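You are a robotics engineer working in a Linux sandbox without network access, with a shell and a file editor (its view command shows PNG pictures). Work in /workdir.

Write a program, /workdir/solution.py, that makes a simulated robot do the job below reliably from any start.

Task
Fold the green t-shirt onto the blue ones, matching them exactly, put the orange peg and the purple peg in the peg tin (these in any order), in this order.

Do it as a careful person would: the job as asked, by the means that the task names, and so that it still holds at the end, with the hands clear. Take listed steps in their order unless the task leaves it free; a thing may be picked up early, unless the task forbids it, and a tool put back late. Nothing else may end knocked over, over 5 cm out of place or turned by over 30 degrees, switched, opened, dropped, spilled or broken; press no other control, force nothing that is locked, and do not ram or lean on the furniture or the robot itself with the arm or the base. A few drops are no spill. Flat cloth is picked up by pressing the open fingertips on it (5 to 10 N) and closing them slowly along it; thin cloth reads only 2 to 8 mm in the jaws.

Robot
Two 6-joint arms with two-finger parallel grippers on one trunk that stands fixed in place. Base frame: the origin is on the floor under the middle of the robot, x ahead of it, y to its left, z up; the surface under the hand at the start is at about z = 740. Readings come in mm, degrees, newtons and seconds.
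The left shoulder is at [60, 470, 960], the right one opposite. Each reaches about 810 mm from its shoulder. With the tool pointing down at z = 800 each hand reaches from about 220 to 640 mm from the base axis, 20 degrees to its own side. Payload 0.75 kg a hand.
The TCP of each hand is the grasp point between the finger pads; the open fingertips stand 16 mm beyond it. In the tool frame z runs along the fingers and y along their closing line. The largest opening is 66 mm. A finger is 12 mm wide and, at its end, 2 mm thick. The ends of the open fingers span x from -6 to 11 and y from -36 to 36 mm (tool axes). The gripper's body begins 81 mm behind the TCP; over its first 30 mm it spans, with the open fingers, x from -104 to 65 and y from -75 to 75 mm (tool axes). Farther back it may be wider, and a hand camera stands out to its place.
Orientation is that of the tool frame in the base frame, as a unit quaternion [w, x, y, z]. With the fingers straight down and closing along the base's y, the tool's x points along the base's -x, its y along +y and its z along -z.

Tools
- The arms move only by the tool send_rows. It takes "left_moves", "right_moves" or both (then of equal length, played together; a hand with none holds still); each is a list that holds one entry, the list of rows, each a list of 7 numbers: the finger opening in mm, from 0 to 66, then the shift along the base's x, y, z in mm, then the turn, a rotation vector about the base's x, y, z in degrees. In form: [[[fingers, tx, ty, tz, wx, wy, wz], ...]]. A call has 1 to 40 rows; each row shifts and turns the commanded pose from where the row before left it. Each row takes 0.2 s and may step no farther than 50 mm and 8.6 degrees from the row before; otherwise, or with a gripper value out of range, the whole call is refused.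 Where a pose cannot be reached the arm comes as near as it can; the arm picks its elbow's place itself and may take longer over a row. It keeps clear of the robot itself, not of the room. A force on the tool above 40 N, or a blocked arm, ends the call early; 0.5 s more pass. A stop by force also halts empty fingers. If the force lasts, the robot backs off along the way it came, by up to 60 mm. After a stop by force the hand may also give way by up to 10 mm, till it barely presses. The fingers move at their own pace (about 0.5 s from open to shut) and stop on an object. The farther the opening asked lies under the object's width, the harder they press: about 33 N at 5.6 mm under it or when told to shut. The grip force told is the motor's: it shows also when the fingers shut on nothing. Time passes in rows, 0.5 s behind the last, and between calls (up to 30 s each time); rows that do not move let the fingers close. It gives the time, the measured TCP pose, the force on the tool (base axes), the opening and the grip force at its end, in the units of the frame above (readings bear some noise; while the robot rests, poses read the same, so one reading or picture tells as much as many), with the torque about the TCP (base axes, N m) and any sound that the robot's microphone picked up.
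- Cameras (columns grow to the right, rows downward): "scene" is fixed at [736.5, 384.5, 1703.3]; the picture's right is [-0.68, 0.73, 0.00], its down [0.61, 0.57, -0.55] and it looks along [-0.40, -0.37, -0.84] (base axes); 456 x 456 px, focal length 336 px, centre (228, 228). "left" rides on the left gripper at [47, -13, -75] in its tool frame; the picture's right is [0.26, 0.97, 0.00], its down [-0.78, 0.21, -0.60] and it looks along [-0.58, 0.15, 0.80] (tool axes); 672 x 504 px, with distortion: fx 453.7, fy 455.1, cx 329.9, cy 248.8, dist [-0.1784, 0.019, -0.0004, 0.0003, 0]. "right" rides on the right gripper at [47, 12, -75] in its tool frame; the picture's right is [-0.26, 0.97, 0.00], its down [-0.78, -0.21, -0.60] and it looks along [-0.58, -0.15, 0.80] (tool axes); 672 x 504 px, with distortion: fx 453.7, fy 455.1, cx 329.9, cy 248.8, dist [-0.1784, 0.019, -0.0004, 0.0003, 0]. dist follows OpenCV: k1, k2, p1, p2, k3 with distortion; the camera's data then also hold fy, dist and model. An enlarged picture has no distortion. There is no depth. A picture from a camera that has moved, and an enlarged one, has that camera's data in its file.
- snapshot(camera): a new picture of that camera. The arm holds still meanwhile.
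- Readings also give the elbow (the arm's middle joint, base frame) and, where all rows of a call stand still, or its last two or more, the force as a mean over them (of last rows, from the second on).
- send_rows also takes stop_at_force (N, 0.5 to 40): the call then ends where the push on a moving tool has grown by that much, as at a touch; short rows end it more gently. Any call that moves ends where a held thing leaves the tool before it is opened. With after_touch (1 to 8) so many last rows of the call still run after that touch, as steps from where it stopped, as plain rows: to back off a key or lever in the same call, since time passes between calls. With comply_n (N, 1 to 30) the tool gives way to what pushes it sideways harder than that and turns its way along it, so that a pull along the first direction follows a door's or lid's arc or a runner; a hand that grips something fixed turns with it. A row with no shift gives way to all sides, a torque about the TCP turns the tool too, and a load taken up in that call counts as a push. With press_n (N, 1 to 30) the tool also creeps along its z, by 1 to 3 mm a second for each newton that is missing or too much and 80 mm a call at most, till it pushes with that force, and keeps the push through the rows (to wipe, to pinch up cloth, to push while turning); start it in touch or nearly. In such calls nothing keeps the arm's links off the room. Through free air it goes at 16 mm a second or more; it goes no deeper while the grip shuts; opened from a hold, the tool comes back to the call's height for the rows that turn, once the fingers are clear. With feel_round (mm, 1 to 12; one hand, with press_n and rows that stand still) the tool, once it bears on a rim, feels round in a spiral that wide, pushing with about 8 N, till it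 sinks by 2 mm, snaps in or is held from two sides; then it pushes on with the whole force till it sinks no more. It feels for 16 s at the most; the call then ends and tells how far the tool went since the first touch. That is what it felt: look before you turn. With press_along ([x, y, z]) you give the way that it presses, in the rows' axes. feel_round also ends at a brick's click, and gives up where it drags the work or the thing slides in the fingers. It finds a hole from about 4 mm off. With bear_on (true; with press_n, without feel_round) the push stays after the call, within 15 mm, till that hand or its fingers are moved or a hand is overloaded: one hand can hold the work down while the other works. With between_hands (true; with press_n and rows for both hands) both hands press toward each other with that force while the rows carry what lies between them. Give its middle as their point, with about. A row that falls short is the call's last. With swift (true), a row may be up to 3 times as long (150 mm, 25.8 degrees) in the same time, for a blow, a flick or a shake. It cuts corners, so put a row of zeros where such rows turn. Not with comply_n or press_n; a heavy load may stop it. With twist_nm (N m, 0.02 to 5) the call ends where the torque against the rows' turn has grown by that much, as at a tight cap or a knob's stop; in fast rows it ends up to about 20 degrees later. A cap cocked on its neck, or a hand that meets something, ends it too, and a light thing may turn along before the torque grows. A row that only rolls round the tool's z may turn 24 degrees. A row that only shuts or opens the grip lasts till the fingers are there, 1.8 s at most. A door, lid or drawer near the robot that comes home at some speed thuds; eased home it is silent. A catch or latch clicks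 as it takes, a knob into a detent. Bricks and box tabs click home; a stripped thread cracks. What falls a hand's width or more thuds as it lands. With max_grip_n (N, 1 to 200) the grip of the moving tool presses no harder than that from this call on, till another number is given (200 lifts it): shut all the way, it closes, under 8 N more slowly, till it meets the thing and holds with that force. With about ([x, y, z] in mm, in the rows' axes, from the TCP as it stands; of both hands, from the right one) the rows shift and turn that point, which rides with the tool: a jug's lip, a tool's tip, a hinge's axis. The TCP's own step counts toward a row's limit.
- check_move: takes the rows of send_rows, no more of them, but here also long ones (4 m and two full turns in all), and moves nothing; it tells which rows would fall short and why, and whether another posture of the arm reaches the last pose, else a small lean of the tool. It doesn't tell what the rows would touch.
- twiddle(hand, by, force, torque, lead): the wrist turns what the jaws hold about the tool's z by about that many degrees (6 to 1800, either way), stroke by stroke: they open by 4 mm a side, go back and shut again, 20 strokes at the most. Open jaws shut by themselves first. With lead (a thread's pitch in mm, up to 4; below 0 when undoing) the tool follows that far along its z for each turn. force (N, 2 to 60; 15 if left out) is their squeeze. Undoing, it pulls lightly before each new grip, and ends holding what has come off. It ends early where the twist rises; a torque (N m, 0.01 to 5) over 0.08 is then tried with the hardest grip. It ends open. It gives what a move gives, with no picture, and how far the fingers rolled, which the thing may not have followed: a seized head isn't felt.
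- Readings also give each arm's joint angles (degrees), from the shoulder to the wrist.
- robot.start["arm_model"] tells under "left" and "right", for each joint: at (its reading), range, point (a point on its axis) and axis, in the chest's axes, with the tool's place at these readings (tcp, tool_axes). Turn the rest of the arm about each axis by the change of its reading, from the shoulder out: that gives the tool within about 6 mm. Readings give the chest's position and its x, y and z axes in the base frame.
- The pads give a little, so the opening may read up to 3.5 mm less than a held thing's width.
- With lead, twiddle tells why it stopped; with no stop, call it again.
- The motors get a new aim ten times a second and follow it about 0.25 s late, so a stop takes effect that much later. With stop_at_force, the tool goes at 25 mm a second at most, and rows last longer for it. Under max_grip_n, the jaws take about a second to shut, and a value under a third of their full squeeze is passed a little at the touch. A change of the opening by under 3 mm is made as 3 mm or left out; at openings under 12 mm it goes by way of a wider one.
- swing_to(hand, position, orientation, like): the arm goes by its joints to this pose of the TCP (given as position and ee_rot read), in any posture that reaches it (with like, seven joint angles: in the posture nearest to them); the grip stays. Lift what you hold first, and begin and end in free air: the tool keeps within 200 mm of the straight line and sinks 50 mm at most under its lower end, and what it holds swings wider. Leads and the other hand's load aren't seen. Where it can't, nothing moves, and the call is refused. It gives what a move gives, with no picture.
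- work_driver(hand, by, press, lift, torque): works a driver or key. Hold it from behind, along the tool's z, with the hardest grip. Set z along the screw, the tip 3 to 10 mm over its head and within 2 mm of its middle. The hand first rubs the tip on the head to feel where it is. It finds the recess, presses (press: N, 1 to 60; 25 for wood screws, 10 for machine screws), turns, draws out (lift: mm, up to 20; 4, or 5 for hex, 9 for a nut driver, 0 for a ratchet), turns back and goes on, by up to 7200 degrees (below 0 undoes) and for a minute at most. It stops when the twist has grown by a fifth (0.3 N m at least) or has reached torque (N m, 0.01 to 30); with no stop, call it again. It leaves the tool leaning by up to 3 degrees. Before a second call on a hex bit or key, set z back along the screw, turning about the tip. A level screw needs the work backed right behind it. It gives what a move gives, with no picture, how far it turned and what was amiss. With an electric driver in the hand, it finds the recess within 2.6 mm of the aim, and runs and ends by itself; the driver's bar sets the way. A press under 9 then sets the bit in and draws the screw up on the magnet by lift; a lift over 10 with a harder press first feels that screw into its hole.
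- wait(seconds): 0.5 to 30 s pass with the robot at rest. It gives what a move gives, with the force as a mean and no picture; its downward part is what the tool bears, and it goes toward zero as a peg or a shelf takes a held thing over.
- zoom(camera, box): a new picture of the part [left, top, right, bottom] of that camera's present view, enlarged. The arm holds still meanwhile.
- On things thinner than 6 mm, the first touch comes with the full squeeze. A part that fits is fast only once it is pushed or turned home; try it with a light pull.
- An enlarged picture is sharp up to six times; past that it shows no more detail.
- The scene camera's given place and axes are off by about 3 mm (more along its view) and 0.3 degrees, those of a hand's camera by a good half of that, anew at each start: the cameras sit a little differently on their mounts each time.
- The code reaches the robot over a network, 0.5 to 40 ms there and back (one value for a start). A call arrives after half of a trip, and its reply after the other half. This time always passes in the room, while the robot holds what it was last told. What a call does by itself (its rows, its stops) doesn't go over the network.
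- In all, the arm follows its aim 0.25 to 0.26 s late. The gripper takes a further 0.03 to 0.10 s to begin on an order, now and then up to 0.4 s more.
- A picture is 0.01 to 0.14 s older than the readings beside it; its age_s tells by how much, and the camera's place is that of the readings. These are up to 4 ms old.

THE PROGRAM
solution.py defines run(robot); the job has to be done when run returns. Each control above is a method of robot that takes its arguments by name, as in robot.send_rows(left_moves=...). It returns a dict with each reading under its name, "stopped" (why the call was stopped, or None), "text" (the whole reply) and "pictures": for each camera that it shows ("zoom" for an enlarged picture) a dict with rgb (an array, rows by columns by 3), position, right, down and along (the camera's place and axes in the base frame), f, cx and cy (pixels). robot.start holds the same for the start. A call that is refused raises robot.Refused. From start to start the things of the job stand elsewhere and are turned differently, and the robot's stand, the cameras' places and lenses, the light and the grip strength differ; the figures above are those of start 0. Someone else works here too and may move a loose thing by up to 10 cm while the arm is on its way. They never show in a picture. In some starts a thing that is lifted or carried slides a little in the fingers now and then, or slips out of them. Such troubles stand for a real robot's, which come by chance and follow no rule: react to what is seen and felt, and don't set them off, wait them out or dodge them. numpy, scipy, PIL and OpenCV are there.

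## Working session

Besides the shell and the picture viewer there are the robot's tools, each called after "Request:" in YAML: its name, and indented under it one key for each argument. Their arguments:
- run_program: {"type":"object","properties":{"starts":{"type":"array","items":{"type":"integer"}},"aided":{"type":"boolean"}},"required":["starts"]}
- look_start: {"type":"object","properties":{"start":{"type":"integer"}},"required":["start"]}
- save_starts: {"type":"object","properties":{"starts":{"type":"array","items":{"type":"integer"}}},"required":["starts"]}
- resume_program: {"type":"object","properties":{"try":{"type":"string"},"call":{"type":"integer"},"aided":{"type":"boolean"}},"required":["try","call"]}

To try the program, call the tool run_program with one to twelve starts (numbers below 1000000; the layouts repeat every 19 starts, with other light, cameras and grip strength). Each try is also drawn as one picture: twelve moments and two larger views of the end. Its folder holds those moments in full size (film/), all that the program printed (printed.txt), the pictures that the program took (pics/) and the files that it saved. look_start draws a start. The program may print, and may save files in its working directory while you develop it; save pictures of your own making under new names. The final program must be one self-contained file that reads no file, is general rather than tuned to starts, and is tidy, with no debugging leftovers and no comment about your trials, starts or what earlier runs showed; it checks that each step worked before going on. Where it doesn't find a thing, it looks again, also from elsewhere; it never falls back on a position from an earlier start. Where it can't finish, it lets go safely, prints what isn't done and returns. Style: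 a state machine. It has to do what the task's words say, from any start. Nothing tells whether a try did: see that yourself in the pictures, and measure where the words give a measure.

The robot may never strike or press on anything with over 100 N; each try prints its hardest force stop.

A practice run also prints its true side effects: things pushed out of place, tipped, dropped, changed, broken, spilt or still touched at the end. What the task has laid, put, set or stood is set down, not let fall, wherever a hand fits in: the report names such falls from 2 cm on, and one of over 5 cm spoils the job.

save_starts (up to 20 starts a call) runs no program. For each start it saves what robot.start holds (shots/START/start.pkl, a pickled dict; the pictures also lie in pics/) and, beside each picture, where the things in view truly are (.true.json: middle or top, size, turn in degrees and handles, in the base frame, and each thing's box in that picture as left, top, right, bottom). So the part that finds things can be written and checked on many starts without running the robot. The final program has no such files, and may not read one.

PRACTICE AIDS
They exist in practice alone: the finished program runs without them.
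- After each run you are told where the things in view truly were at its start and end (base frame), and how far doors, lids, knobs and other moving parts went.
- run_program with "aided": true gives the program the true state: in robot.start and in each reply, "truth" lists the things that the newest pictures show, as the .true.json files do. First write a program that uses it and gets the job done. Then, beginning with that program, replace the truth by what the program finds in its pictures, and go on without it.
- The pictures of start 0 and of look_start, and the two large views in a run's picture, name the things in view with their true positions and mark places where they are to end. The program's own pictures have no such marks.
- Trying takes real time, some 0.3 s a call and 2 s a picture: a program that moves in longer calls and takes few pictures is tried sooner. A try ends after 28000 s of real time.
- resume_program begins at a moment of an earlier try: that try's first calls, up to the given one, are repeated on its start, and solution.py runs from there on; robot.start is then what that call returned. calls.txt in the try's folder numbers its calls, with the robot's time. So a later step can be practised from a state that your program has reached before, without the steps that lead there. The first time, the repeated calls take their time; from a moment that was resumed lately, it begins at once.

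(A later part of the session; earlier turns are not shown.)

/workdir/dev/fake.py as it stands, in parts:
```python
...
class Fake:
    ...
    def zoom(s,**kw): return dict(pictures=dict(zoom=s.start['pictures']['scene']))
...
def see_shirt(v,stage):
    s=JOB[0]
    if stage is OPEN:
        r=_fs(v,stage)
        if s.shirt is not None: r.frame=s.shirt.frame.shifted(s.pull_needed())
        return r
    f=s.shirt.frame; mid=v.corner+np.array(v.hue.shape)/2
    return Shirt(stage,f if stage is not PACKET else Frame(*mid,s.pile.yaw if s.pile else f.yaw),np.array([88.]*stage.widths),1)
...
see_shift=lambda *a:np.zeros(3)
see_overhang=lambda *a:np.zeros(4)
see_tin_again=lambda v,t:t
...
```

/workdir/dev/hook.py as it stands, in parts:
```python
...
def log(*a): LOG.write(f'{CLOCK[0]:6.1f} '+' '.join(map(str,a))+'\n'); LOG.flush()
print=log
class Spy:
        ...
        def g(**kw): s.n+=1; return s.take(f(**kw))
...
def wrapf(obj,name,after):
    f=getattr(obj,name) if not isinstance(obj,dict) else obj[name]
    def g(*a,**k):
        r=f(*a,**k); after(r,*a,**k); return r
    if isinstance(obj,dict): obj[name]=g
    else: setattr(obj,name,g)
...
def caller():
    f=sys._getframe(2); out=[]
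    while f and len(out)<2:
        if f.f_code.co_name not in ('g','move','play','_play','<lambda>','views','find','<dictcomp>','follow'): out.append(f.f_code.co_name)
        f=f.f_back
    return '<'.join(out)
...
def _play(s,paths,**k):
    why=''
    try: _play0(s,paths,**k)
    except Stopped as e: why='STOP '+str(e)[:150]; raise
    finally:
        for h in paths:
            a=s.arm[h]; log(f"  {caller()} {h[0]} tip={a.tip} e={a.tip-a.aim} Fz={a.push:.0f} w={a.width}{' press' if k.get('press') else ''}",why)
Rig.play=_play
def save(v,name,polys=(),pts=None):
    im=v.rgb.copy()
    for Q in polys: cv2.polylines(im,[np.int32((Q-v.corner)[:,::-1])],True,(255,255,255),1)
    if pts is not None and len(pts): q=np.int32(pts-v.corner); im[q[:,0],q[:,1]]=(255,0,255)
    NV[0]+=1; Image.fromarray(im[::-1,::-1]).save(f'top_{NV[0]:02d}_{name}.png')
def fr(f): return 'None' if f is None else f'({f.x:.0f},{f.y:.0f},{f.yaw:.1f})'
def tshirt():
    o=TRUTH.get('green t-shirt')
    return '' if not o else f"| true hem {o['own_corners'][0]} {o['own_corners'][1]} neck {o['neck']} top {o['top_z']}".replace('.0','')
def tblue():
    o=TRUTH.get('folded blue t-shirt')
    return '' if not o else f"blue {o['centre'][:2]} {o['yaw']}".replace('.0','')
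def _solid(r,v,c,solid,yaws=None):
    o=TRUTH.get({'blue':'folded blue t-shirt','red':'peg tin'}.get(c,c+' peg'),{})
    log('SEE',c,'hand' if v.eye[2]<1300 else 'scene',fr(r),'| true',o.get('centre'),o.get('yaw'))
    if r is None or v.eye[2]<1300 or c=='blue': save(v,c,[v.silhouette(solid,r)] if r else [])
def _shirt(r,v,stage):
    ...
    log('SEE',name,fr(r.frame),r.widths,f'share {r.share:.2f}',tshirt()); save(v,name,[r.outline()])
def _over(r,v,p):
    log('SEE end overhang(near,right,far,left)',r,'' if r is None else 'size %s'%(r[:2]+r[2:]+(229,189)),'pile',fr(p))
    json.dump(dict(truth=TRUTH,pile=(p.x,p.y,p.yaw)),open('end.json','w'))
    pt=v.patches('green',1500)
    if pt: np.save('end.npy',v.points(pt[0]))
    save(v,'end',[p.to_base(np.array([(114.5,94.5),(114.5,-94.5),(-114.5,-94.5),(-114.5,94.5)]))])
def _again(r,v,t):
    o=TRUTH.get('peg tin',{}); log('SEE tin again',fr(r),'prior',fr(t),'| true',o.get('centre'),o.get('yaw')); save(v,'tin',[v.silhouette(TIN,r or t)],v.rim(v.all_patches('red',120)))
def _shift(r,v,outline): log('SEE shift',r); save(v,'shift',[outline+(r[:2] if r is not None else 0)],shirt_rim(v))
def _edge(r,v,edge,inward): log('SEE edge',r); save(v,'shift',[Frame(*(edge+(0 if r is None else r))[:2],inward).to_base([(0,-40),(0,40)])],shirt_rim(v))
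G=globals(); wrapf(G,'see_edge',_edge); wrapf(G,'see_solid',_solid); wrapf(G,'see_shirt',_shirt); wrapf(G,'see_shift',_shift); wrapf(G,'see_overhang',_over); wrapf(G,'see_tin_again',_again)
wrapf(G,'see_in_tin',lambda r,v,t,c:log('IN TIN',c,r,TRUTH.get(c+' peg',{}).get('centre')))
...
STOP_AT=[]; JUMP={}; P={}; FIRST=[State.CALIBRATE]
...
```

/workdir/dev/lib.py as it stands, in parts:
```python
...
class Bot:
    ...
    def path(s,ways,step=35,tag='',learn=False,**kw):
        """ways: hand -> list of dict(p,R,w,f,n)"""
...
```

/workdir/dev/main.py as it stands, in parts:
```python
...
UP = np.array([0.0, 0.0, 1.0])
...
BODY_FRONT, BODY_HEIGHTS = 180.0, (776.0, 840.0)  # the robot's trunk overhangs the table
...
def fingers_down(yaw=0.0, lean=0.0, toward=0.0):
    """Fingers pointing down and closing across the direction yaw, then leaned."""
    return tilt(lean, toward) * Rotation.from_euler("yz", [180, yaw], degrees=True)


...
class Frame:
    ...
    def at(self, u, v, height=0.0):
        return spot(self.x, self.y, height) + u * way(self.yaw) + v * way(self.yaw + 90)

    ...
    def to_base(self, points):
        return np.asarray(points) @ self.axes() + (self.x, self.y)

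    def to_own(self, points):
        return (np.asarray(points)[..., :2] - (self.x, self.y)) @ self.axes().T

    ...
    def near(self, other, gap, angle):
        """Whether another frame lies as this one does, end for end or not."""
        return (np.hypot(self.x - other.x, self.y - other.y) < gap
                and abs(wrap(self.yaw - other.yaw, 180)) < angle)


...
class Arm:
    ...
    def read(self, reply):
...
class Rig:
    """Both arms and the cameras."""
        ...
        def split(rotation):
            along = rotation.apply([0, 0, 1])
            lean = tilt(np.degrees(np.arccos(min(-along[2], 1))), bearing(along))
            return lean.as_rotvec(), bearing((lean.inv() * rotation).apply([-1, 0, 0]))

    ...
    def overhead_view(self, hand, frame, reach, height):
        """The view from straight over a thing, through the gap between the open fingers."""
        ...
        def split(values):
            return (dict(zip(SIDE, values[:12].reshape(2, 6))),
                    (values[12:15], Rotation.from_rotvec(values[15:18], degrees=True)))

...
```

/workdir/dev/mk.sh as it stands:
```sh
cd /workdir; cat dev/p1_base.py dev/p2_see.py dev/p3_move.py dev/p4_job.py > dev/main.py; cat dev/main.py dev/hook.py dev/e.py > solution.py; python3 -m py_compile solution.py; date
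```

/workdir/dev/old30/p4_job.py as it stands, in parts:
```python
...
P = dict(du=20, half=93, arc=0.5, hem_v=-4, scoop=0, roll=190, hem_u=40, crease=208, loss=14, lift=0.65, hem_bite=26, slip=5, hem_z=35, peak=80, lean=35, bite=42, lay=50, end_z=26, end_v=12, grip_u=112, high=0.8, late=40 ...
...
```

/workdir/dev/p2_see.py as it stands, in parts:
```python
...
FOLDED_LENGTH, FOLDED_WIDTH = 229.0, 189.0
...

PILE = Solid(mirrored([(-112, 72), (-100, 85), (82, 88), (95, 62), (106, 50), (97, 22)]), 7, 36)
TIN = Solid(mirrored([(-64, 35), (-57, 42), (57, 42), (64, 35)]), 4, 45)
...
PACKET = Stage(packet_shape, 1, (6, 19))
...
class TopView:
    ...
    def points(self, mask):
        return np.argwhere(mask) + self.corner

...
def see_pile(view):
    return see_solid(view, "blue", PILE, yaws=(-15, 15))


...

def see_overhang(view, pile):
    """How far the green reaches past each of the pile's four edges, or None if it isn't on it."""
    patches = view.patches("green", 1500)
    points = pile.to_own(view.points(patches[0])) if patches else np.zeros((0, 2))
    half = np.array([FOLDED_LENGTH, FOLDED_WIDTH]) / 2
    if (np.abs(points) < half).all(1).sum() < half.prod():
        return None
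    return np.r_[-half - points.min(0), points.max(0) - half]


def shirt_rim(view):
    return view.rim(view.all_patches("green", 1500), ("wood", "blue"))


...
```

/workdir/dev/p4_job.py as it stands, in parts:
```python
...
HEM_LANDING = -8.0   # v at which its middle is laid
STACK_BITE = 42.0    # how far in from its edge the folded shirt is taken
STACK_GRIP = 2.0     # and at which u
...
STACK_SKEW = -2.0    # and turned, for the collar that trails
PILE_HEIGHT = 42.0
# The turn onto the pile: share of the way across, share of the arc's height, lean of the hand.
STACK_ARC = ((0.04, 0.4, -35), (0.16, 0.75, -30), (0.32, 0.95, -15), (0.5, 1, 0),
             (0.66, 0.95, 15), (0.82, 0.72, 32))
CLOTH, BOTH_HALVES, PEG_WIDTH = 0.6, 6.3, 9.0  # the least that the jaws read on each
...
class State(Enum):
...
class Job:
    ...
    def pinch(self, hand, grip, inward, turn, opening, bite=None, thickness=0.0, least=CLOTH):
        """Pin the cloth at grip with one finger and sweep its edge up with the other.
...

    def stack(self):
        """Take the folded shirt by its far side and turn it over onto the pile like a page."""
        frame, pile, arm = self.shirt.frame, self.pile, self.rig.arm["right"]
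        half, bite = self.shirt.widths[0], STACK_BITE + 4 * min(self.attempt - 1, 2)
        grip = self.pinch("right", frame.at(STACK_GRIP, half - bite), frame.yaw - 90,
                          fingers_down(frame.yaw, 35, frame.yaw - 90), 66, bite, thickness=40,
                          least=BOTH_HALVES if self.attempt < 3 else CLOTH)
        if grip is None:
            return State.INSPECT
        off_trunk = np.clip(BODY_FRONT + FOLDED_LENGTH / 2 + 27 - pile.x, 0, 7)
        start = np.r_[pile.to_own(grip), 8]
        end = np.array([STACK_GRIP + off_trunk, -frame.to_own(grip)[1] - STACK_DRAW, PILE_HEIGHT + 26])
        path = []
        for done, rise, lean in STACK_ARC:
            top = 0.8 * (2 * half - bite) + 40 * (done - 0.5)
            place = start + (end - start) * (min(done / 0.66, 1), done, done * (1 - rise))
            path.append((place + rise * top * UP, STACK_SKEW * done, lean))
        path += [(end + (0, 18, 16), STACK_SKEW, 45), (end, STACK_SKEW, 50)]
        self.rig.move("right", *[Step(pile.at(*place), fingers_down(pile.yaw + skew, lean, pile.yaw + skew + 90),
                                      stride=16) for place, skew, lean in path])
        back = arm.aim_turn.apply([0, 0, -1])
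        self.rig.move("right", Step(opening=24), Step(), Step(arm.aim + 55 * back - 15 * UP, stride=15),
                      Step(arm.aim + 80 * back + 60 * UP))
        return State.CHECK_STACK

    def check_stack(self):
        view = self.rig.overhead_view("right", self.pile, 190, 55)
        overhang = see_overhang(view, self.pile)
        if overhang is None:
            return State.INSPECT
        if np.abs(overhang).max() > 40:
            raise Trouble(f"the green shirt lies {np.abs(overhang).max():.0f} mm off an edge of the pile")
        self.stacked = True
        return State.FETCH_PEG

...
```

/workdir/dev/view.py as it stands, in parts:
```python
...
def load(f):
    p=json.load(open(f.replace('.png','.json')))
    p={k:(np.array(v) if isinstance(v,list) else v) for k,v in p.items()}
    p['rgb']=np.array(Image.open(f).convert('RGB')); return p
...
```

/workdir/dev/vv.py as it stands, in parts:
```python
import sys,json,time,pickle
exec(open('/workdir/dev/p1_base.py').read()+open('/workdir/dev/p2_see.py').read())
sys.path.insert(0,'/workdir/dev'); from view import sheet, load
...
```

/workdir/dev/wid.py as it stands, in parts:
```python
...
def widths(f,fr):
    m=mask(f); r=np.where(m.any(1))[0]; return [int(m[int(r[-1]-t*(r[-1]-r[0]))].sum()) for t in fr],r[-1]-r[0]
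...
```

View /workdir/pics/v.png

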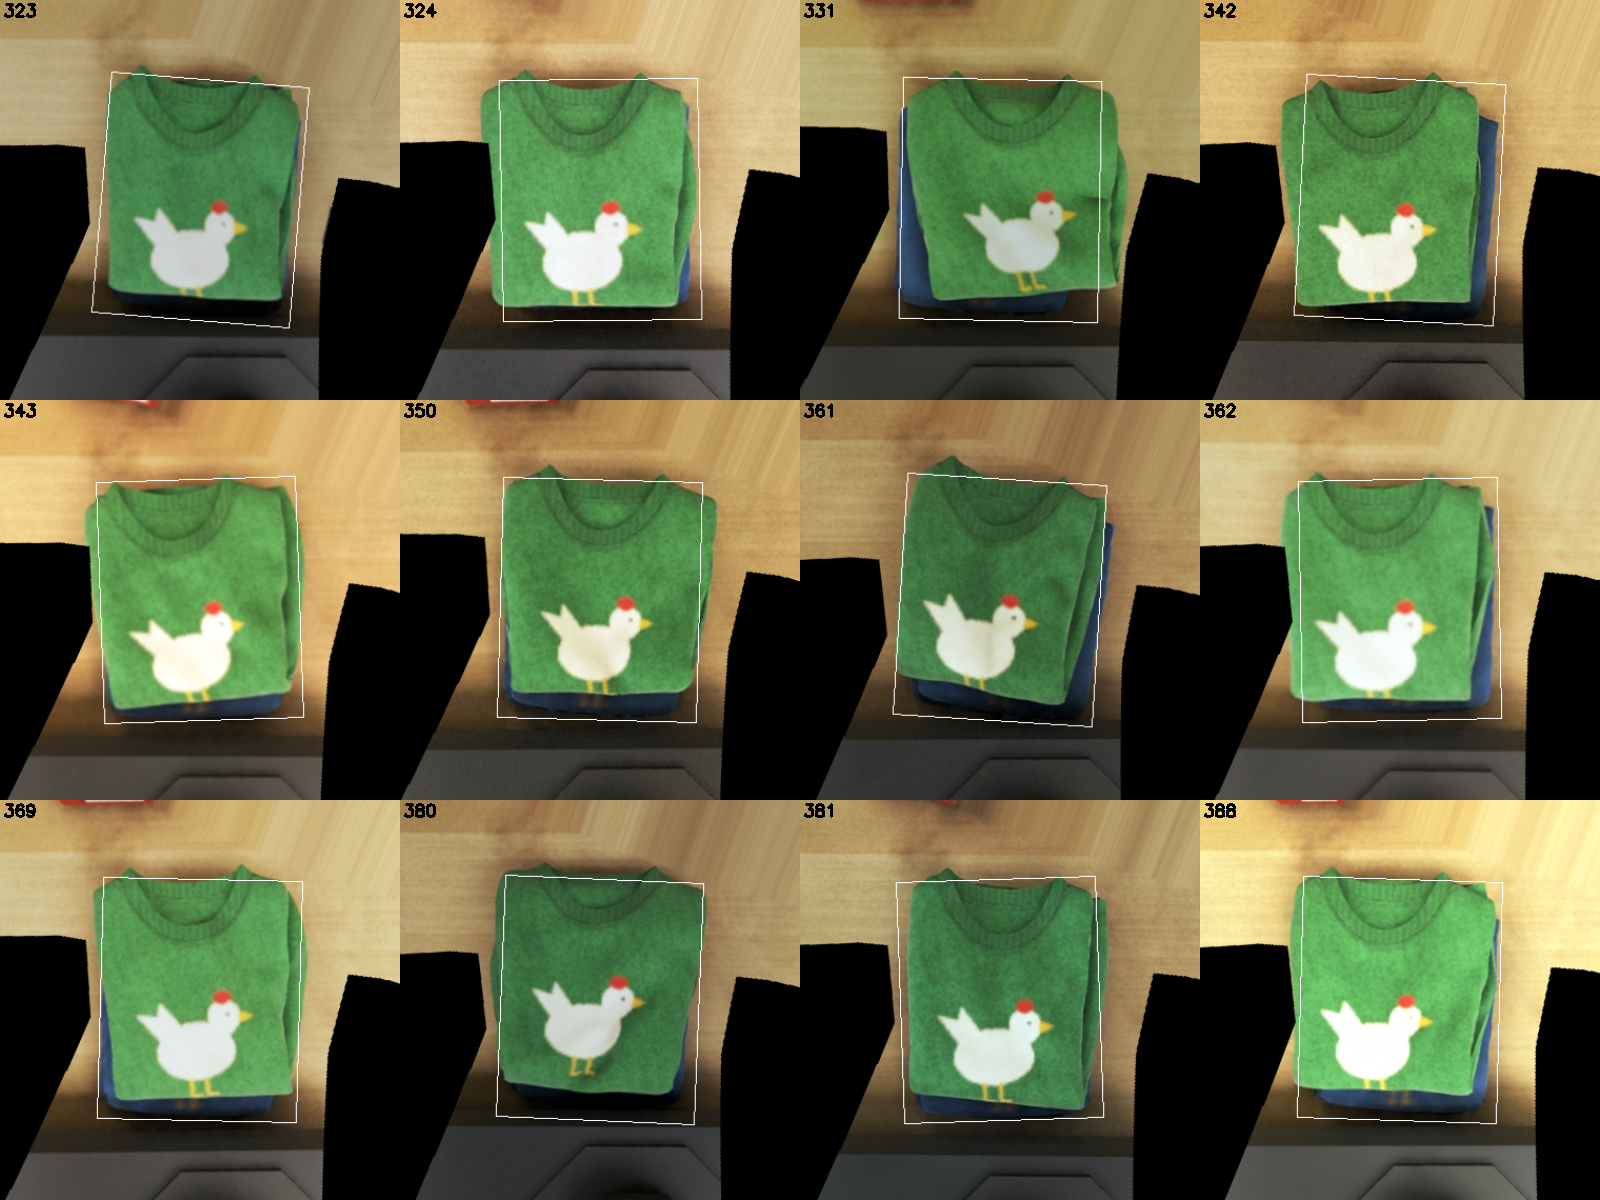

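```bash
cd /workdir; awk '/STATE BRING_ALONGSIDE/{c++} c>=1' runs/032_start331/log.txt | cut -c1-190 | tail -32; cat > dev/flip.py <<'E'
import re,glob,json,sys,numpy as np
num=lambda s:[float(x) for x in re.findall(r'-?\d+\.?\d*',s)]
for d in sorted(glob.glob(f'/workdir/runs/{sys.argv[1]}_*'),key=lambda d:(int(d.split('start')[1])%19,d)):
    L=open(d+'/log.txt').read().split('\n')
    i=max(k for k,l in enumerate(L) if 'STATE STACK' in l)
    pk=[l for l in L[:i] if 'SEE packet' in l][-1]; v=num(pk.split('SEE packet')[1])
    bl=num([l for l in L[:i] if 'SEE blue' in l][-1].split('scene')[-1].split('hand')[-1])
    ed=num([l for l in L[i:] if 'SEE edge' in l][0].split('edge')[1])
    tip=lambda l:num(l.split('tip=')[1])
    pin=tip([l for l in L[i:] if 'pinch<stack' in l][-1]); end=tip([l for l in L[i:] if ' stack<run' in l][0])
    T=json.load(open(d+'/end.json'))['truth']; g=T['green t-shirt']; b=T['folded blue t-shirt']
    neck=v[-4:-2]
    print(d[-3:],'pk',v[:4],'neck',neck,'edge',ed[1],'pin',pin[:2],'w',pin[-1],'end',end[:2],end[3:6],'| neck',g['neck'][:2],'c',g['centre'][:2],
      '| lever',pin[1]-neck[1],'after',g['neck'][1]-end[1],g['centre'][1]-end[1],'dx',g['neck'][0]-end[0]-(neck[0]-pin[0]))
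E
python3 dev/flip.py 032 | sed 's/\.0//g'
```

```text
 145.7 STATE BRING_ALONGSIDE call 94
 148.0   park<bring_alongside r tip=[ 371. -357.  945.] e=[1. 0. 5.] Fz=1 w=23.8 
 148.0 SEE blue scene (302,-438,-4.1) | true [304.0, -436.0, 771.0] -93.0
 151.3   travel<bring_alongside r tip=[537.   3. 797.] e=[ -1.   0. -13.] Fz=1 w=65.6 
 152.6   touch_down<bring_alongside r tip=[535.   0. 751.] e=[-4. -2. -8.] Fz=4 w=65.6 
 154.1   touch_down<bring_alongside r tip=[536.   2. 750.] e=[-2. -1. 10.] Fz=8 w=65.6 press 
 160.0   bring_alongside<run r tip=[ 319. -231.  747.] e=[10. 12.  2.] Fz=11 w=65.3 press 
 161.3   bring_alongside<run r tip=[ 324. -227.  814.] e=[ 6.  4. -6.] Fz=-2 w=65.6 
 161.3 STATE INSPECT call 101
 162.9   park<inspect r tip=[ 298. -235.  936.] e=[ 5.  2. -4.] Fz=-3 w=65.6 
 162.9 SEE packet (318,-238,-4.9) [114.] share 0.84 | true hem [395, -295, 760] [407, -181, 764] neck [417, -226, 742] top 781
 162.9 STATE BRING_ALONGSIDE call 103
 165.0   park<bring_alongside r tip=[ 372. -360.  934.] e=[ 2. -3. -7.] Fz=-1 w=65.6 
 165.0 SEE blue scene (306,-448,-1.0) | true [304.0, -436.0, 771.0] -93.0
 165.0 STATE STACK call 105
 167.8   travel<pinch r tip=[ 326. -137.  843.] e=[-3.  2. -1.] Fz=1 w=65.6 
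 168.7   pinch<stack r tip=[ 325. -139.  818.] e=[-4.  0. -1.] Fz=1 w=65.6 
 168.7 SEE edge [ 0.  3. -0.]
 170.3   touch_down<pinch r tip=[ 330. -133.  767.] e=[1. 3. 1.] Fz=2 w=65.6 
 171.8   touch_down<pinch r tip=[ 331. -132.  758.] e=[2. 4. 3.] Fz=10 w=64.0 press 
 173.5   pinch<stack r tip=[ 330. -157.  747.] e=[4. 6. 7.] Fz=6 w=8.9 
 180.8   stack<run r tip=[ 324. -547.  806.] e=[11. -7. -2.] Fz=2 w=7.0 
 183.4   stack<run r tip=[ 305. -606.  921.] e=[ 3. -6.  2.] Fz=-3 w=24.0 
 183.4 STATE CHECK_STACK call 113
 190.9   travel<overhead_view r tip=[ 295. -453. 1097.] e=[-11.  -5.   6.] Fz=-2 w=65.9 
 190.9 SEE end overhang(near,right,far,left) [-18.  27.   6.  -4.] size [217. 212.] pile (306,-448,-1.0)
 190.9 TROUBLE dev stop ['putting the orange peg in the tin', 'putting the purple peg in the tin']
323 pk [321, -226, -4.6, 98] neck [404, -237] edge 1 pin [332, -164] w 7.6 end [315, -513] [13, -6, -2] | neck [403, -434] c [301, -436] | lever 73 after 79 77 dx 16
342 pk [311, -233, -6.1, 86] neck [401, -237] edge 2 pin [334, -185] w 7 end [333, -500] [13, -6, -3] | neck [401, -414] c [299, -418] | lever 52 after 86 82 dx 1
361 pk [316, -234, -8, 87] neck [408, -245] edge -3 pin [341, -198] w 7.8 end [330, -491] [11, -7, -1] | neck [409, -442] c [307, -431] | lever 47 after 49 60 dx 12
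380 pk [307, -230, -1.6, 101] neck [415, -235] edge 6 pin [338, -159] w 6.5 end [328, -523] [10, -5, -7] | neck [413, -436] c [302, -432] | lever 76 after 87 91 dx 8
324 pk [304, -228, -0.1, 90] neck [401, -222] edge 7 pin [311, -168] w 7.4 end [321, -512] [11, -6, -4] | neck [408, -420] c [302, -424] | lever 54 after 92 88 dx -3
343 pk [309, -240, -1, 100] neck [402, -241] edge 3 pin [327, -175] w 7 end [338, -524] [7, -4, -0] | neck [414, -416] c [314, -439] | lever 66 after 108 85 dx 1
362 pk [296, -233, -2.1, 85] neck [401, -235] edge 9 pin [318, -176] w 8.1 end [332, -504] [9, -2, -5] | neck [409, -410] c [308, -419] | lever 59 after 94 85 dx -6
381 pk [310, -235, -1.6, 93] neck [410, -236] edge 3 pin [340, -176] w 8.6 end [345, -511] [11, -7, -0] | neck [419, -435] c [314, -436] | lever 60 after 76 75 dx 4
331 pk [318, -238, -4.9, 114] neck [417, -226] edge 3 pin [330, -157] w 8.9 end [324, -547] [11, -7, -2] | neck [412, -461] c [311, -466] | lever 69 after 86 81 dx 1
350 pk [328, -237, -3.2, 108] neck [416, -234] edge 3 pin [351, -163] w 6.8 end [340, -534] [11, -8, -3] | neck [417, -448] c [315, -447] | lever 71 after 86 87 dx 12
369 pk [327, -236, -1, 100] neck [418, -239] edge 2 pin [346, -174] w 7.4 end [342, -518] [10, -1, 1] | neck [421, -433] c [314, -444] | lever 65 after 85 74 dx 7
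388 pk [323, -223, -2.1, 94] neck [416, -227] edge 4 pin [355, -161] w 7.1 end [350, -509] [12, -6, -6] | neck [417, -420] c [316, -421] | lever 66 after 89 88 dx 6
```

```bash
cd /workdir; ls runs/032_start369/film runs/032_start369/pics | tail -50 | tr '\n' ' '; python3 - <<'E'
import sys,glob; sys.path.insert(0,'dev')
from PIL import Image
import numpy as np
ims=[]
for k in (323,343,361,369,381,331):
    f=sorted(glob.glob(f'runs/032_start{k}/pics/*right.png'))[-1]
    im=Image.open(f).convert('RGB'); ims.append(np.array(im.crop((130,20,560,440)).resize((533,520))))
Image.fromarray(np.vstack([np.hstack(ims[:3]),np.hstack(ims[3:])])).save('pics/v.png')
E
```

```text
026_zoom.json 026_zoom.png 028_zoom.json 028_zoom.png 029_zoom.json 029_zoom.png 031_zoom.json 031_zoom.png 035_left.json 035_left.png 048_zoom.json 048_zoom.png 051_zoom.json 051_zoom.png 052_zoom.json 052_zoom.png 053_zoom.json 053_zoom.png 062_zoom.json 062_zoom.png 064_zoom.json 064_zoom.png 065_zoom.json 065_zoom.png 066_zoom.json 066_zoom.png 070_right.json 070_right.png 079_zoom.json 079_zoom.png 082_left.json 082_left.png 092_zoom.json 092_zoom.png 095_right.json 095_right.png 104_left.json 104_left.png 115_zoom.json 115_zoom.png 117_zoom.json 117_zoom.png 126_zoom.json 126_zoom.png 128_zoom.json 128_zoom.png 131_right.json 131_right.png 140_right.json 140_right.png 
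```

View /workdir/pics/v.png

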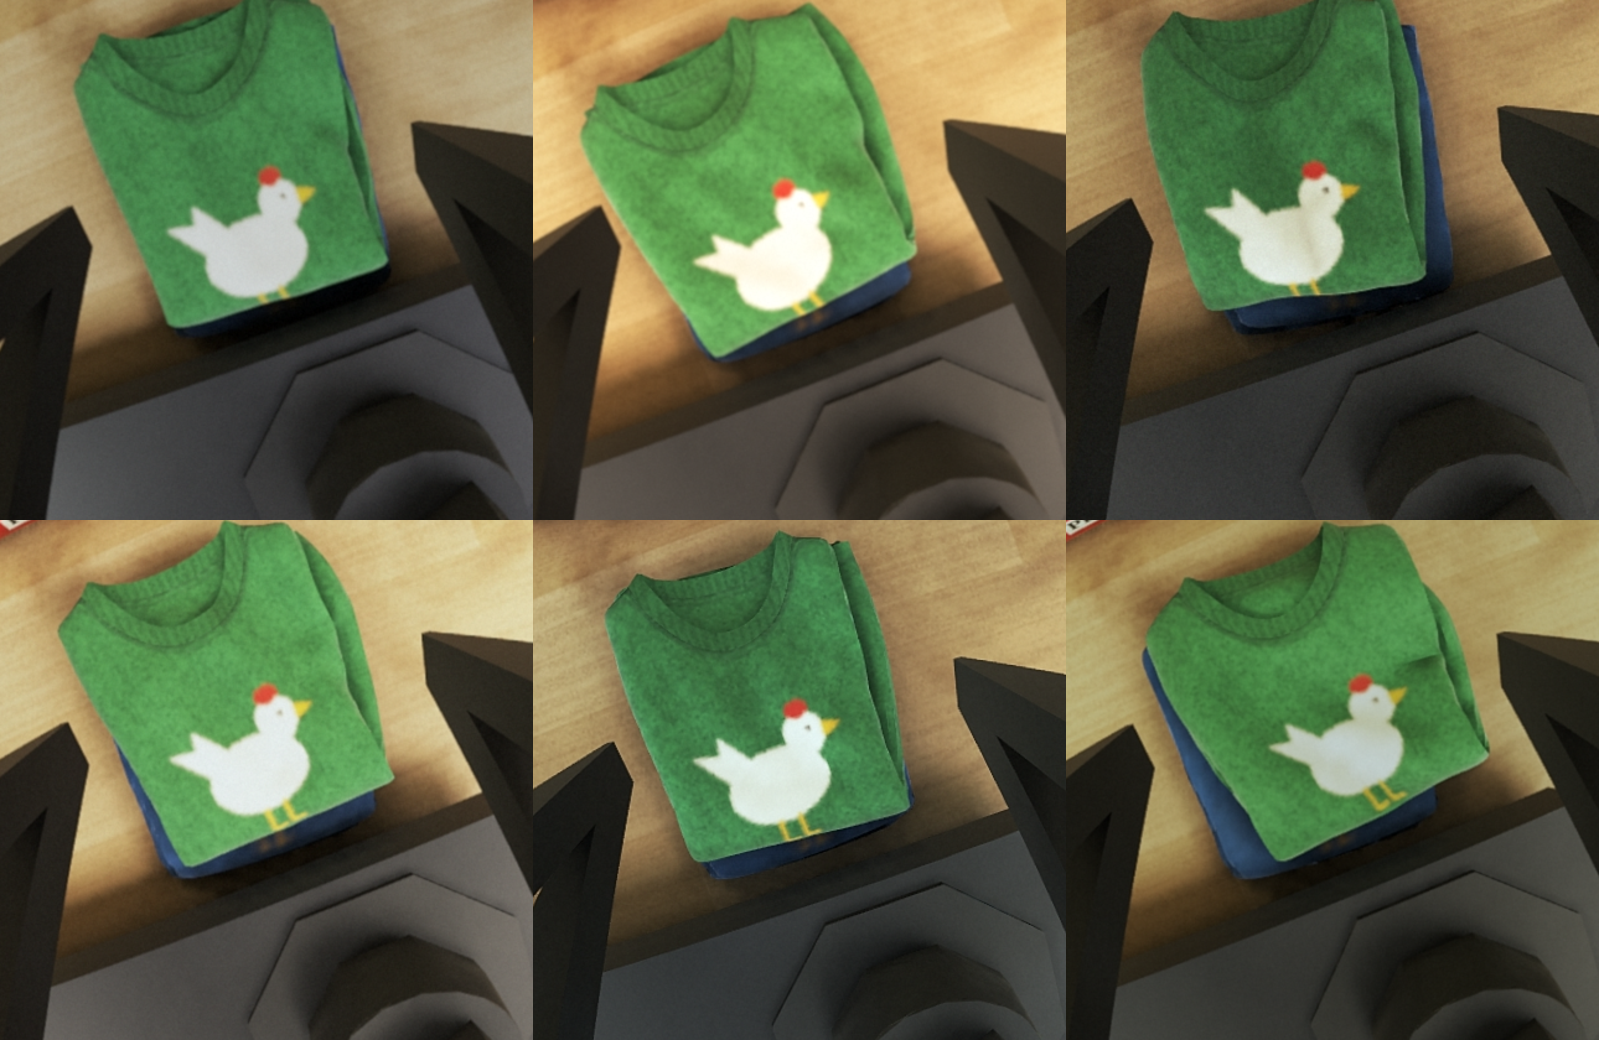

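```bash
cd /workdir; cat > dev/endm.py <<'E'
"""python3 dev/endm.py RUN : green's outline (hand cam) against the true top blue shirt"""
import re,glob,json,sys,numpy as np,cv2
rows=[]
for d in sorted(glob.glob(f'/workdir/runs/{sys.argv[1]}_*'),key=lambda d:int(d.split('start')[1])):
    try: P=np.load(d+'/end.npy').astype(float); J=json.load(open(d+'/end.json'))
    except Exception: print(d[-4:],'no end'); continue
    T=J['truth']; b=T.get('folded blue t-shirt'); g=T.get('green t-shirt')
    c,yaw=(b['centre'][:2],b['yaw']+90) if b else (J['pile'][:2],J['pile'][2])
    a=np.radians(yaw); Q=(P-c)@np.array([[np.cos(a),np.sin(a)],[-np.sin(a),np.cos(a)]]).T
    def edge(ax,sg,lo,hi):
        o=1-ax; t=np.arange(lo,hi,6); e=[(sg*Q[np.abs(Q[:,o]-k)<3,ax]).max()*sg for k in t]; p=np.polyfit(t,e,1); return np.degrees(p[0])*(1 if ax else -1)
    m=Q.mean(0); yl,yr,yn=edge(1,1,m[0]-70,m[0]+60),edge(1,-1,m[0]-70,m[0]+60),edge(0,-1,m[1]-55,m[1]+55)
    r=cv2.minAreaRect(np.float32(Q)); ra=(r[2]+45)%90-45
    ov=np.r_[-np.array([114.5,94.5])-Q.min(0),Q.max(0)-(114.5,94.5)]
    print(d.split('start')[1],'over n,r,f,l',np.round(ov).astype(int),'size',np.round(np.ptp(Q,axis=0)).astype(int),'yaw L,R,N,rect',np.round([yl,yr,yn,ra]).astype(int),'fill %.2f'%(len(Q)/r[1][0]/r[1][1]),'nearx',P[:,0].min(),
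      *(['dc',np.int32(np.subtract(g['centre'][:2],c)),'top',g['top_z'],'pile err',np.round(np.subtract(J['pile'],(*c,yaw)))] if g else []))
    rows.append(np.r_[ov,yl,yr,yn,ra])
print('mean',np.round(np.mean(rows,0),1),'sd',np.round(np.std(rows,0),1))
E
python3 dev/endm.py 032
```

```text
323 over n,r,f,l [-23 -16  10  12] size [216 186] yaw L,R,N,rect [7 0 1 1] fill 0.91 nearx 202.65576966122092 dc [6 7] top 823.0 pile err [ 5. 10.  0.]
324 over n,r,f,l [-3 -5  1 20] size [227 204] yaw L,R,N,rect [ 3 -1 -6 -1] fill 0.75 nearx 196.21310803468106 dc [-5 12] top 817.0 pile err [-8.  2. -0.]
331 over n,r,f,l [-18  39   8 -14] size [219 214] yaw L,R,N,rect [13  3  8  6] fill 0.86 nearx 209.61225556373614 dc [  7 -30] top 830.0 pile err [  2. -12.   2.]
342 over n,r,f,l [-14 -23  12  27] size [227 192] yaw L,R,N,rect [10  1  5  5] fill 0.77 nearx 198.53975367812524 dc [ 4 21] top 817.0 pile err [ 7.  5. -0.]
343 over n,r,f,l [-11  13   2   6] size [220 208] yaw L,R,N,rect [ 8 -2  4  4] fill 0.77 nearx 202.31120934034544 dc [ 7 -3] top 826.0 pile err [ 0. -7.  1.]
350 over n,r,f,l [-25   8  13   6] size [217 203] yaw L,R,N,rect [ 7 -3  5  2] fill 0.78 nearx 220.0869412233784 dc [10 -6] top 831.0 pile err [6. 1. 3.]
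361 over n,r,f,l [-23 -19  16  22] size [221 192] yaw L,R,N,rect [ 3 -4 -6 -3] fill 0.77 nearx 199.94372256166628 dc [11 18] top 826.0 pile err [ 5. 17.  4.]
362 over n,r,f,l [-10  -8   0  22] size [218 203] yaw L,R,N,rect [  4  -7 -10  -1] fill 0.75 nearx 203.71220128274263 dc [ 1 19] top 821.0 pile err [-6.  5. -0.]
369 over n,r,f,l [-24   9  24   8] size [229 206] yaw L,R,N,rect [11 -1  6  5] fill 0.76 nearx 217.07853653157878 dc [10 -7] top 819.0 pile err [ 9. -3.  2.]
380 over n,r,f,l [-20  -2   8  15] size [218 202] yaw L,R,N,rect [ 4 -8 -1  1] fill 0.88 nearx 199.4560566399702 dc [7 7] top 823.0 pile err [-5.  5.  1.]
381 over n,r,f,l [-1  8  4 -5] size [231 192] yaw L,R,N,rect [ 0 -8 -7 -5] fill 0.90 nearx 195.20931137912112 dc [7 0] top 818.0 pile err [-7.  2.  1.]
388 over n,r,f,l [-28 -13  13  23] size [214 198] yaw L,R,N,rect [ 6 -4  2  2] fill 0.90 nearx 218.42854600599628 dc [12 17] top 823.0 pile err [5. 9. 2.]
mean [-16.8  -0.9   9.3  11.8   6.1  -2.9   0.2   1.4] sd [ 8.5 16.6  6.7 11.8  3.6  3.2  5.7  3.2]
```

```bash
cd /workdir; python3 - <<'E'
import json
for k in range(19):
    T=json.load(open(f'shots/{k}/pics/000_scene.true.json'))['things']
    b=sorted([o for o in T if 'blue' in o['name']],key=lambda o:-o['centre'][2])
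    t=[o for o in T if o['name']=='peg tin']
    print(k,[(o['centre'][:2],o['yaw']+90,o['size']) for o in b],[(o['centre'][:2],o['yaw']) for o in t])
E
python3 - <<'E'
p='/workdir/dev/p4_job.py'; s=open(p).read()
old=s[s.index("STACK_BITE = "):s.index("PILE_HEIGHT = ")]
new='''STACK_BITE = 42.0    # how far in from its side the folded shirt is taken
STACK_GRIP = 130.0   # and how far from its fold
STACK_LEAN = 35.0
STACK_DRAW = np.array([-12.0, -24.0])  # for the cloth that the turn takes up and the arm's lag
STACK_SKEW = -3.0    # for the collar that trails
'''
s=s.replace(old,new)
old=s[s.index("    def stack(self):"):s.index("        path = []\n        for done, rise, lean in STACK_ARC")]
new='''    def stack(self):
        """Take the folded shirt by its far side and turn it over onto the pile like a page."""
        pile = see_pile(self.rig.overhead_view("right", self.pile, 190, 30))
        view = self.rig.overhead_view("right", self.shirt.frame, 190, 20)
        shirt = see_shirt(view, PACKET)
        if self.attempt < 3 and not (pile and shirt and pile.near(self.pile, 25, 10)):
            return State.INSPECT
        self.pile, self.shirt = pile, shirt = pile or self.pile, shirt or self.shirt
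        frame, arm = shirt.frame, self.rig.arm["right"]
        extent = see_extent(view, frame)
        fold, collar = shirt.stage.shape(*shirt.widths)[[0, 3], 0] if extent is None else extent[:, 0]
        half, bite = FOLDED_WIDTH / 2, STACK_BITE + 4 * min(self.attempt - 1, 2)
        if self.pinch("right", frame.at(fold + STACK_GRIP, shirt.widths[0] - bite), frame.yaw - 90,
                      fingers_down(frame.yaw, STACK_LEAN, frame.yaw - 90), 66, bite, thickness=40,
                      least=BOTH_HALVES if self.attempt < 3 else CLOTH) is None:
            return State.INSPECT
        new_fold = max((fold - collar) / 2, BODY_FRONT + 10 + 1.3 * abs(pile.yaw) - pile.x)
        start = np.r_[pile.to_own(arm.aim), 8]
        end = np.r_[STACK_DRAW + (new_fold + frame.to_own(arm.tip)[0] - fold, bite - half), PILE_HEIGHT + 26]
'''
s=s.replace(old,new)
s=s.replace("path.append((place + rise * top * UP, STACK_SKEW * done, lean))","path.append((place + rise * top * UP, STACK_SKEW * done, lean))")
old=s[s.index("        overhang = see_overhang(view, self.pile)"):s.index("        if np.abs(overhang).max() > 40:")]
new='''        extent, half = see_extent(view, self.pile), np.array([FOLDED_LENGTH, FOLDED_WIDTH]) / 2
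        if extent is None or np.any(np.abs(extent.mean(0)) > half):
            return State.INSPECT
        overhang = np.abs(extent) - half
'''
s=s.replace(old,new)
open(p,'w').write(s)
p='/workdir/dev/p2_see.py'; s=open(p).read()
old=s[s.index("def see_overhang("):s.index("def shirt_rim(")]
new='''def see_extent(view, frame):
    """The least and the greatest (u, v) of the folded shirt in a frame, or None."""
    patches = view.patches("green", FOLDED_LENGTH * FOLDED_WIDTH / 3)
    return np.percentile(frame.to_own(view.points(patches[0])), (0.05, 99.95), axis=0) if patches else None


'''
s=s.replace(old,new)
s=s.replace('''(106, 50), (97, 22)]), 7, 36)''','''(106, 50), (97, 22)]), 7, 36)''')
open(p,'w').write(s)
p='/workdir/dev/hook.py'; s=open(p).read()
old=s[s.index("def _over("):s.index("def _again(")]
new='''def _over(r,v,p):
    end=p is JOB[0].pile; name='end' if end else 'extent'
    log('SEE',name,'' if r is None else f'{r.ravel()} size {r[1]-r[0]}','frame',fr(p),tshirt())
    if end: json.dump(dict(truth=TRUTH,pile=(p.x,p.y,p.yaw)),open('end.json','w'))
    pt=v.patches('green',1500)
    if pt: np.save(name+'.npy',v.points(pt[0]))
    save(v,name,[p.to_base(np.array([(114.5,94.5),(114.5,-94.5),(-114.5,-94.5),(-114.5,94.5)]))])
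'''
s=s.replace(old,new).replace("wrapf(G,'see_overhang',_over)","wrapf(G,'see_extent',_over)")
s=s.replace("""    if r is None or v.eye[2]<1300 or c=='blue': save(""","""    if c=='blue' and v.eye[2]<1300: pickle.dump(v.__dict__,open('pileview.pkl','wb'))
    if r is None or v.eye[2]<1300 or c=='blue': save(""")
s=s.replace("""            a=s.arm[h]; log(f"  {caller()}""","""            a=s.arm[h]; log(f"  {caller()}""")
s=s.replace("Rig.play=_play\n","""    if PEEK and sys._getframe(2).f_code.co_name in PEEK:
        s.robot.zoom(camera='scene',box=[0,100,200,300]); o=TRUTH.get('green t-shirt',{}); log('PEEK',o.get('centre'),tshirt(),tblue())
PEEK=[]
Rig.play=_play
""")
s=s.replace("""f"| true hem {o['own_corners'][0]} {o['own_corners'][1]} neck""","""f"| true c {o['centre'][:2]} hem {o['own_corners'][0]} {o['own_corners'][1]} neck""")
open(p,'w').write(s)
p='/workdir/dev/fake.py'; s=open(p).read()
s=s.replace("see_overhang=lambda *a:np.zeros(4)","see_extent=lambda *a:np.array([[-110,-95.],[110,95]])\n_spl=see_pile\nsee_pile=lambda v:JOB[0].pile or _spl(v)")
open(p,'w').write(s)
E
cat > dev/e.py <<'E'
def setup():
    STOP_AT.append('FETCH_PEG'); PEEK.append('stack')
    h,l={0:(-8,35),1:(-17,35),2:(-8,43),3:(-17,43)}[VAR%4]
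    P.update(HEM_LANDING=h,STACK_LEAN=l)
E
sh dev/mk.sh; for k in 0 39 8 51; do OMP_NUM_THREADS=1 python3 dev/fake.py $k & done; wait; grep -h -E "!!|TROUB|Trace|Error|FINI" /tmp/x_start{0,39,8,51}/log.txt | head -20; tail -22 /tmp/x_start39/log.txt
```

```text
0 [([295.0, -439.0], -3.0, [189.0, 229.0, 21.0]), ([293.0, -439.0], -6.0, [189.0, 229.0, 21.0])] [([575.0, -424.0], -77.0)]
1 [([307.0, -436.0], 1.0, [189.0, 229.0, 21.0]), ([305.0, -433.0], -1.0, [189.0, 229.0, 21.0])] [([569.0, -369.0], -101.0)]
2 [([295.0, -421.0], -2.0, [189.0, 229.0, 21.0]), ([294.0, -421.0], -5.0, [189.0, 229.0, 21.0])] [([592.0, -334.0], -86.0)]
3 [([308.0, -574.0], 0.0, [189.0, 229.0, 21.0]), ([306.0, -572.0], -3.0, [189.0, 229.0, 21.0])] []
4 [([359.0, -481.0], 3.0, [189.0, 229.0, 21.0])] []
5 [([299.0, -535.0], -6.0, [189.0, 229.0, 21.0]), ([297.0, -537.0], -8.0, [189.0, 229.0, 21.0])] [([509.0, -520.0], -89.0)]
6 [([345.0, -565.0], -2.0, [189.0, 229.0, 21.0]), ([344.0, -564.0], -4.0, [189.0, 229.0, 21.0])] [([663.0, -448.0], -58.0)]
7 [([299.0, -388.0], 4.0, [189.0, 229.0, 21.0]), ([300.0, -382.0], 1.0, [189.0, 229.0, 21.0])] []
8 [([304.0, -436.0], -3.0, [189.0, 229.0, 21.0]), ([303.0, -436.0], -6.0, [189.0, 229.0, 21.0])] [([560.0, -358.0], -89.0)]
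9 [([343.0, -493.0], -1.0, [189.0, 229.0, 21.0]), ([341.0, -492.0], -4.0, [189.0, 229.0, 21.0])] []
10 [([346.0, -473.0], 2.0, [189.0, 229.0, 21.0]), ([345.0, -470.0], -1.0, [189.0, 229.0, 21.0])] [([670.0, -386.0], -96.0)]
11 [([346.0, -487.0], 2.0, [189.0, 229.0, 21.0]), ([345.0, -483.0], -1.0, [189.0, 229.0, 21.0])] [([607.0, -446.0], -70.0)]
12 [([295.0, -390.0], 1.0, [189.0, 229.0, 21.0]), ([293.0, -387.0], -2.0, [189.0, 229.0, 21.0])] [([559.0, -361.0], -90.0)]
13 [([358.0, -564.0], 1.0, [189.0, 229.0, 21.0])] []
14 [([304.0, -519.0], 6.0, [189.0, 229.0, 21.0]), ([305.0, -512.0], 3.0, [189.0, 229.0, 21.0])] [([522.0, -514.0], -69.0)]
15 [([295.0, -513.0], -3.0, [189.0, 229.0, 21.0]), ([293.0, -513.0], -6.0, [189.0, 229.0, 21.0])] [([532.0, -481.0], -78.0)]
16 [([310.0, -431.0], 4.0, [189.0, 229.0, 21.0]), ([310.0, -426.0], 2.0, [189.0, 229.0, 21.0])] [([580.0, -418.0], -72.0)]
17 [([342.0, -511.0], -3.0, [189.0, 229.0, 21.0]), ([341.0, -511.0], -6.0, [189.0, 229.0, 21.0])] [([620.0, -440.0], -79.0)]
18 [([299.0, -485.0], 0.0, [189.0, 229.0, 21.0]), ([283.0, -481.0], -2.0, [189.0, 229.0, 21.0])] []
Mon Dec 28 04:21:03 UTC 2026
 166.3 TROUBLE dev stop ['putting the orange peg in the tin', 'putting the purple peg in the tin']
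 169.8 TROUBLE dev stop ['putting the orange peg in the tin', 'putting the purple peg in the tin']
 171.3 TROUBLE dev stop ['putting the orange peg in the tin', 'putting the purple peg in the tin']
 180.7 TROUBLE dev stop ['putting the orange peg in the tin', 'putting the purple peg in the tin']
 120.4   touch_down<bring_alongside r tip=[538.  22. 759.] e=[-0. -0.  0.] Fz=-0 w=66.0 press 
 126.3   bring_alongside<run r tip=[ 298. -229.  759.] e=[-0. -0.  0.] Fz=-0 w=66.0 press 
 127.6   bring_alongside<run r tip=[ 298. -229.  820.] e=[-0. -0. -0.] Fz=-0 w=66.0 
 127.6 STATE INSPECT call 79
 131.5   park<inspect r tip=[ 364. -774.  940.] e=[-0.  0. -0.] Fz=-0 w=66.0 
 131.5 STATE BRING_ALONGSIDE call 81
 135.2   park<bring_alongside r tip=[ 364. -166.  940.] e=[-0. -0. -0.] Fz=-0 w=66.0 
 135.2 STATE STACK call 83
 140.3   travel<overhead_view r tip=[ 307. -424. 1067.] e=[0. 0. 0.] Fz=-0 w=66.0 
 142.2   travel<overhead_view r tip=[ 306. -220. 1057.] e=[-0. -0.  0.] Fz=-0 w=66.0 
 148.5   travel<pinch r tip=[ 325. -150.  848.] e=[-0. -0.  0.] Fz=-0 w=66.0 
 149.4   pinch<stack r tip=[ 325. -150.  823.] e=[-0. -0. -0.] Fz=-0 w=66.0 
 150.7   touch_down<pinch r tip=[ 325. -150.  770.] e=[-0. -0. -0.] Fz=-0 w=66.0 
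 152.2   touch_down<pinch r tip=[ 325. -150.  770.] e=[-0. -0.  0.] Fz=-0 w=66.0 press 
 153.9   pinch<stack r tip=[ 325. -174.  751.] e=[-0. -0.  0.] Fz=-0 w=7 
 160.2   stack<run r tip=[ 317. -501.  808.] e=[-0.  0. -0.] Fz=-0 w=7 
 160.2 PEEK None  
 162.5   stack<run r tip=[ 315. -562.  919.] e=[-0.  0. -0.] Fz=-0 w=24.0 
 162.5 PEEK None  
 162.5 STATE CHECK_STACK call 97
 169.8   travel<overhead_view r tip=[ 307. -424. 1092.] e=[-0.  0.  0.] Fz=-0 w=66.0 
 169.8 TROUBLE dev stop ['putting the orange peg in the tin', 'putting the purple peg in the tin']
```

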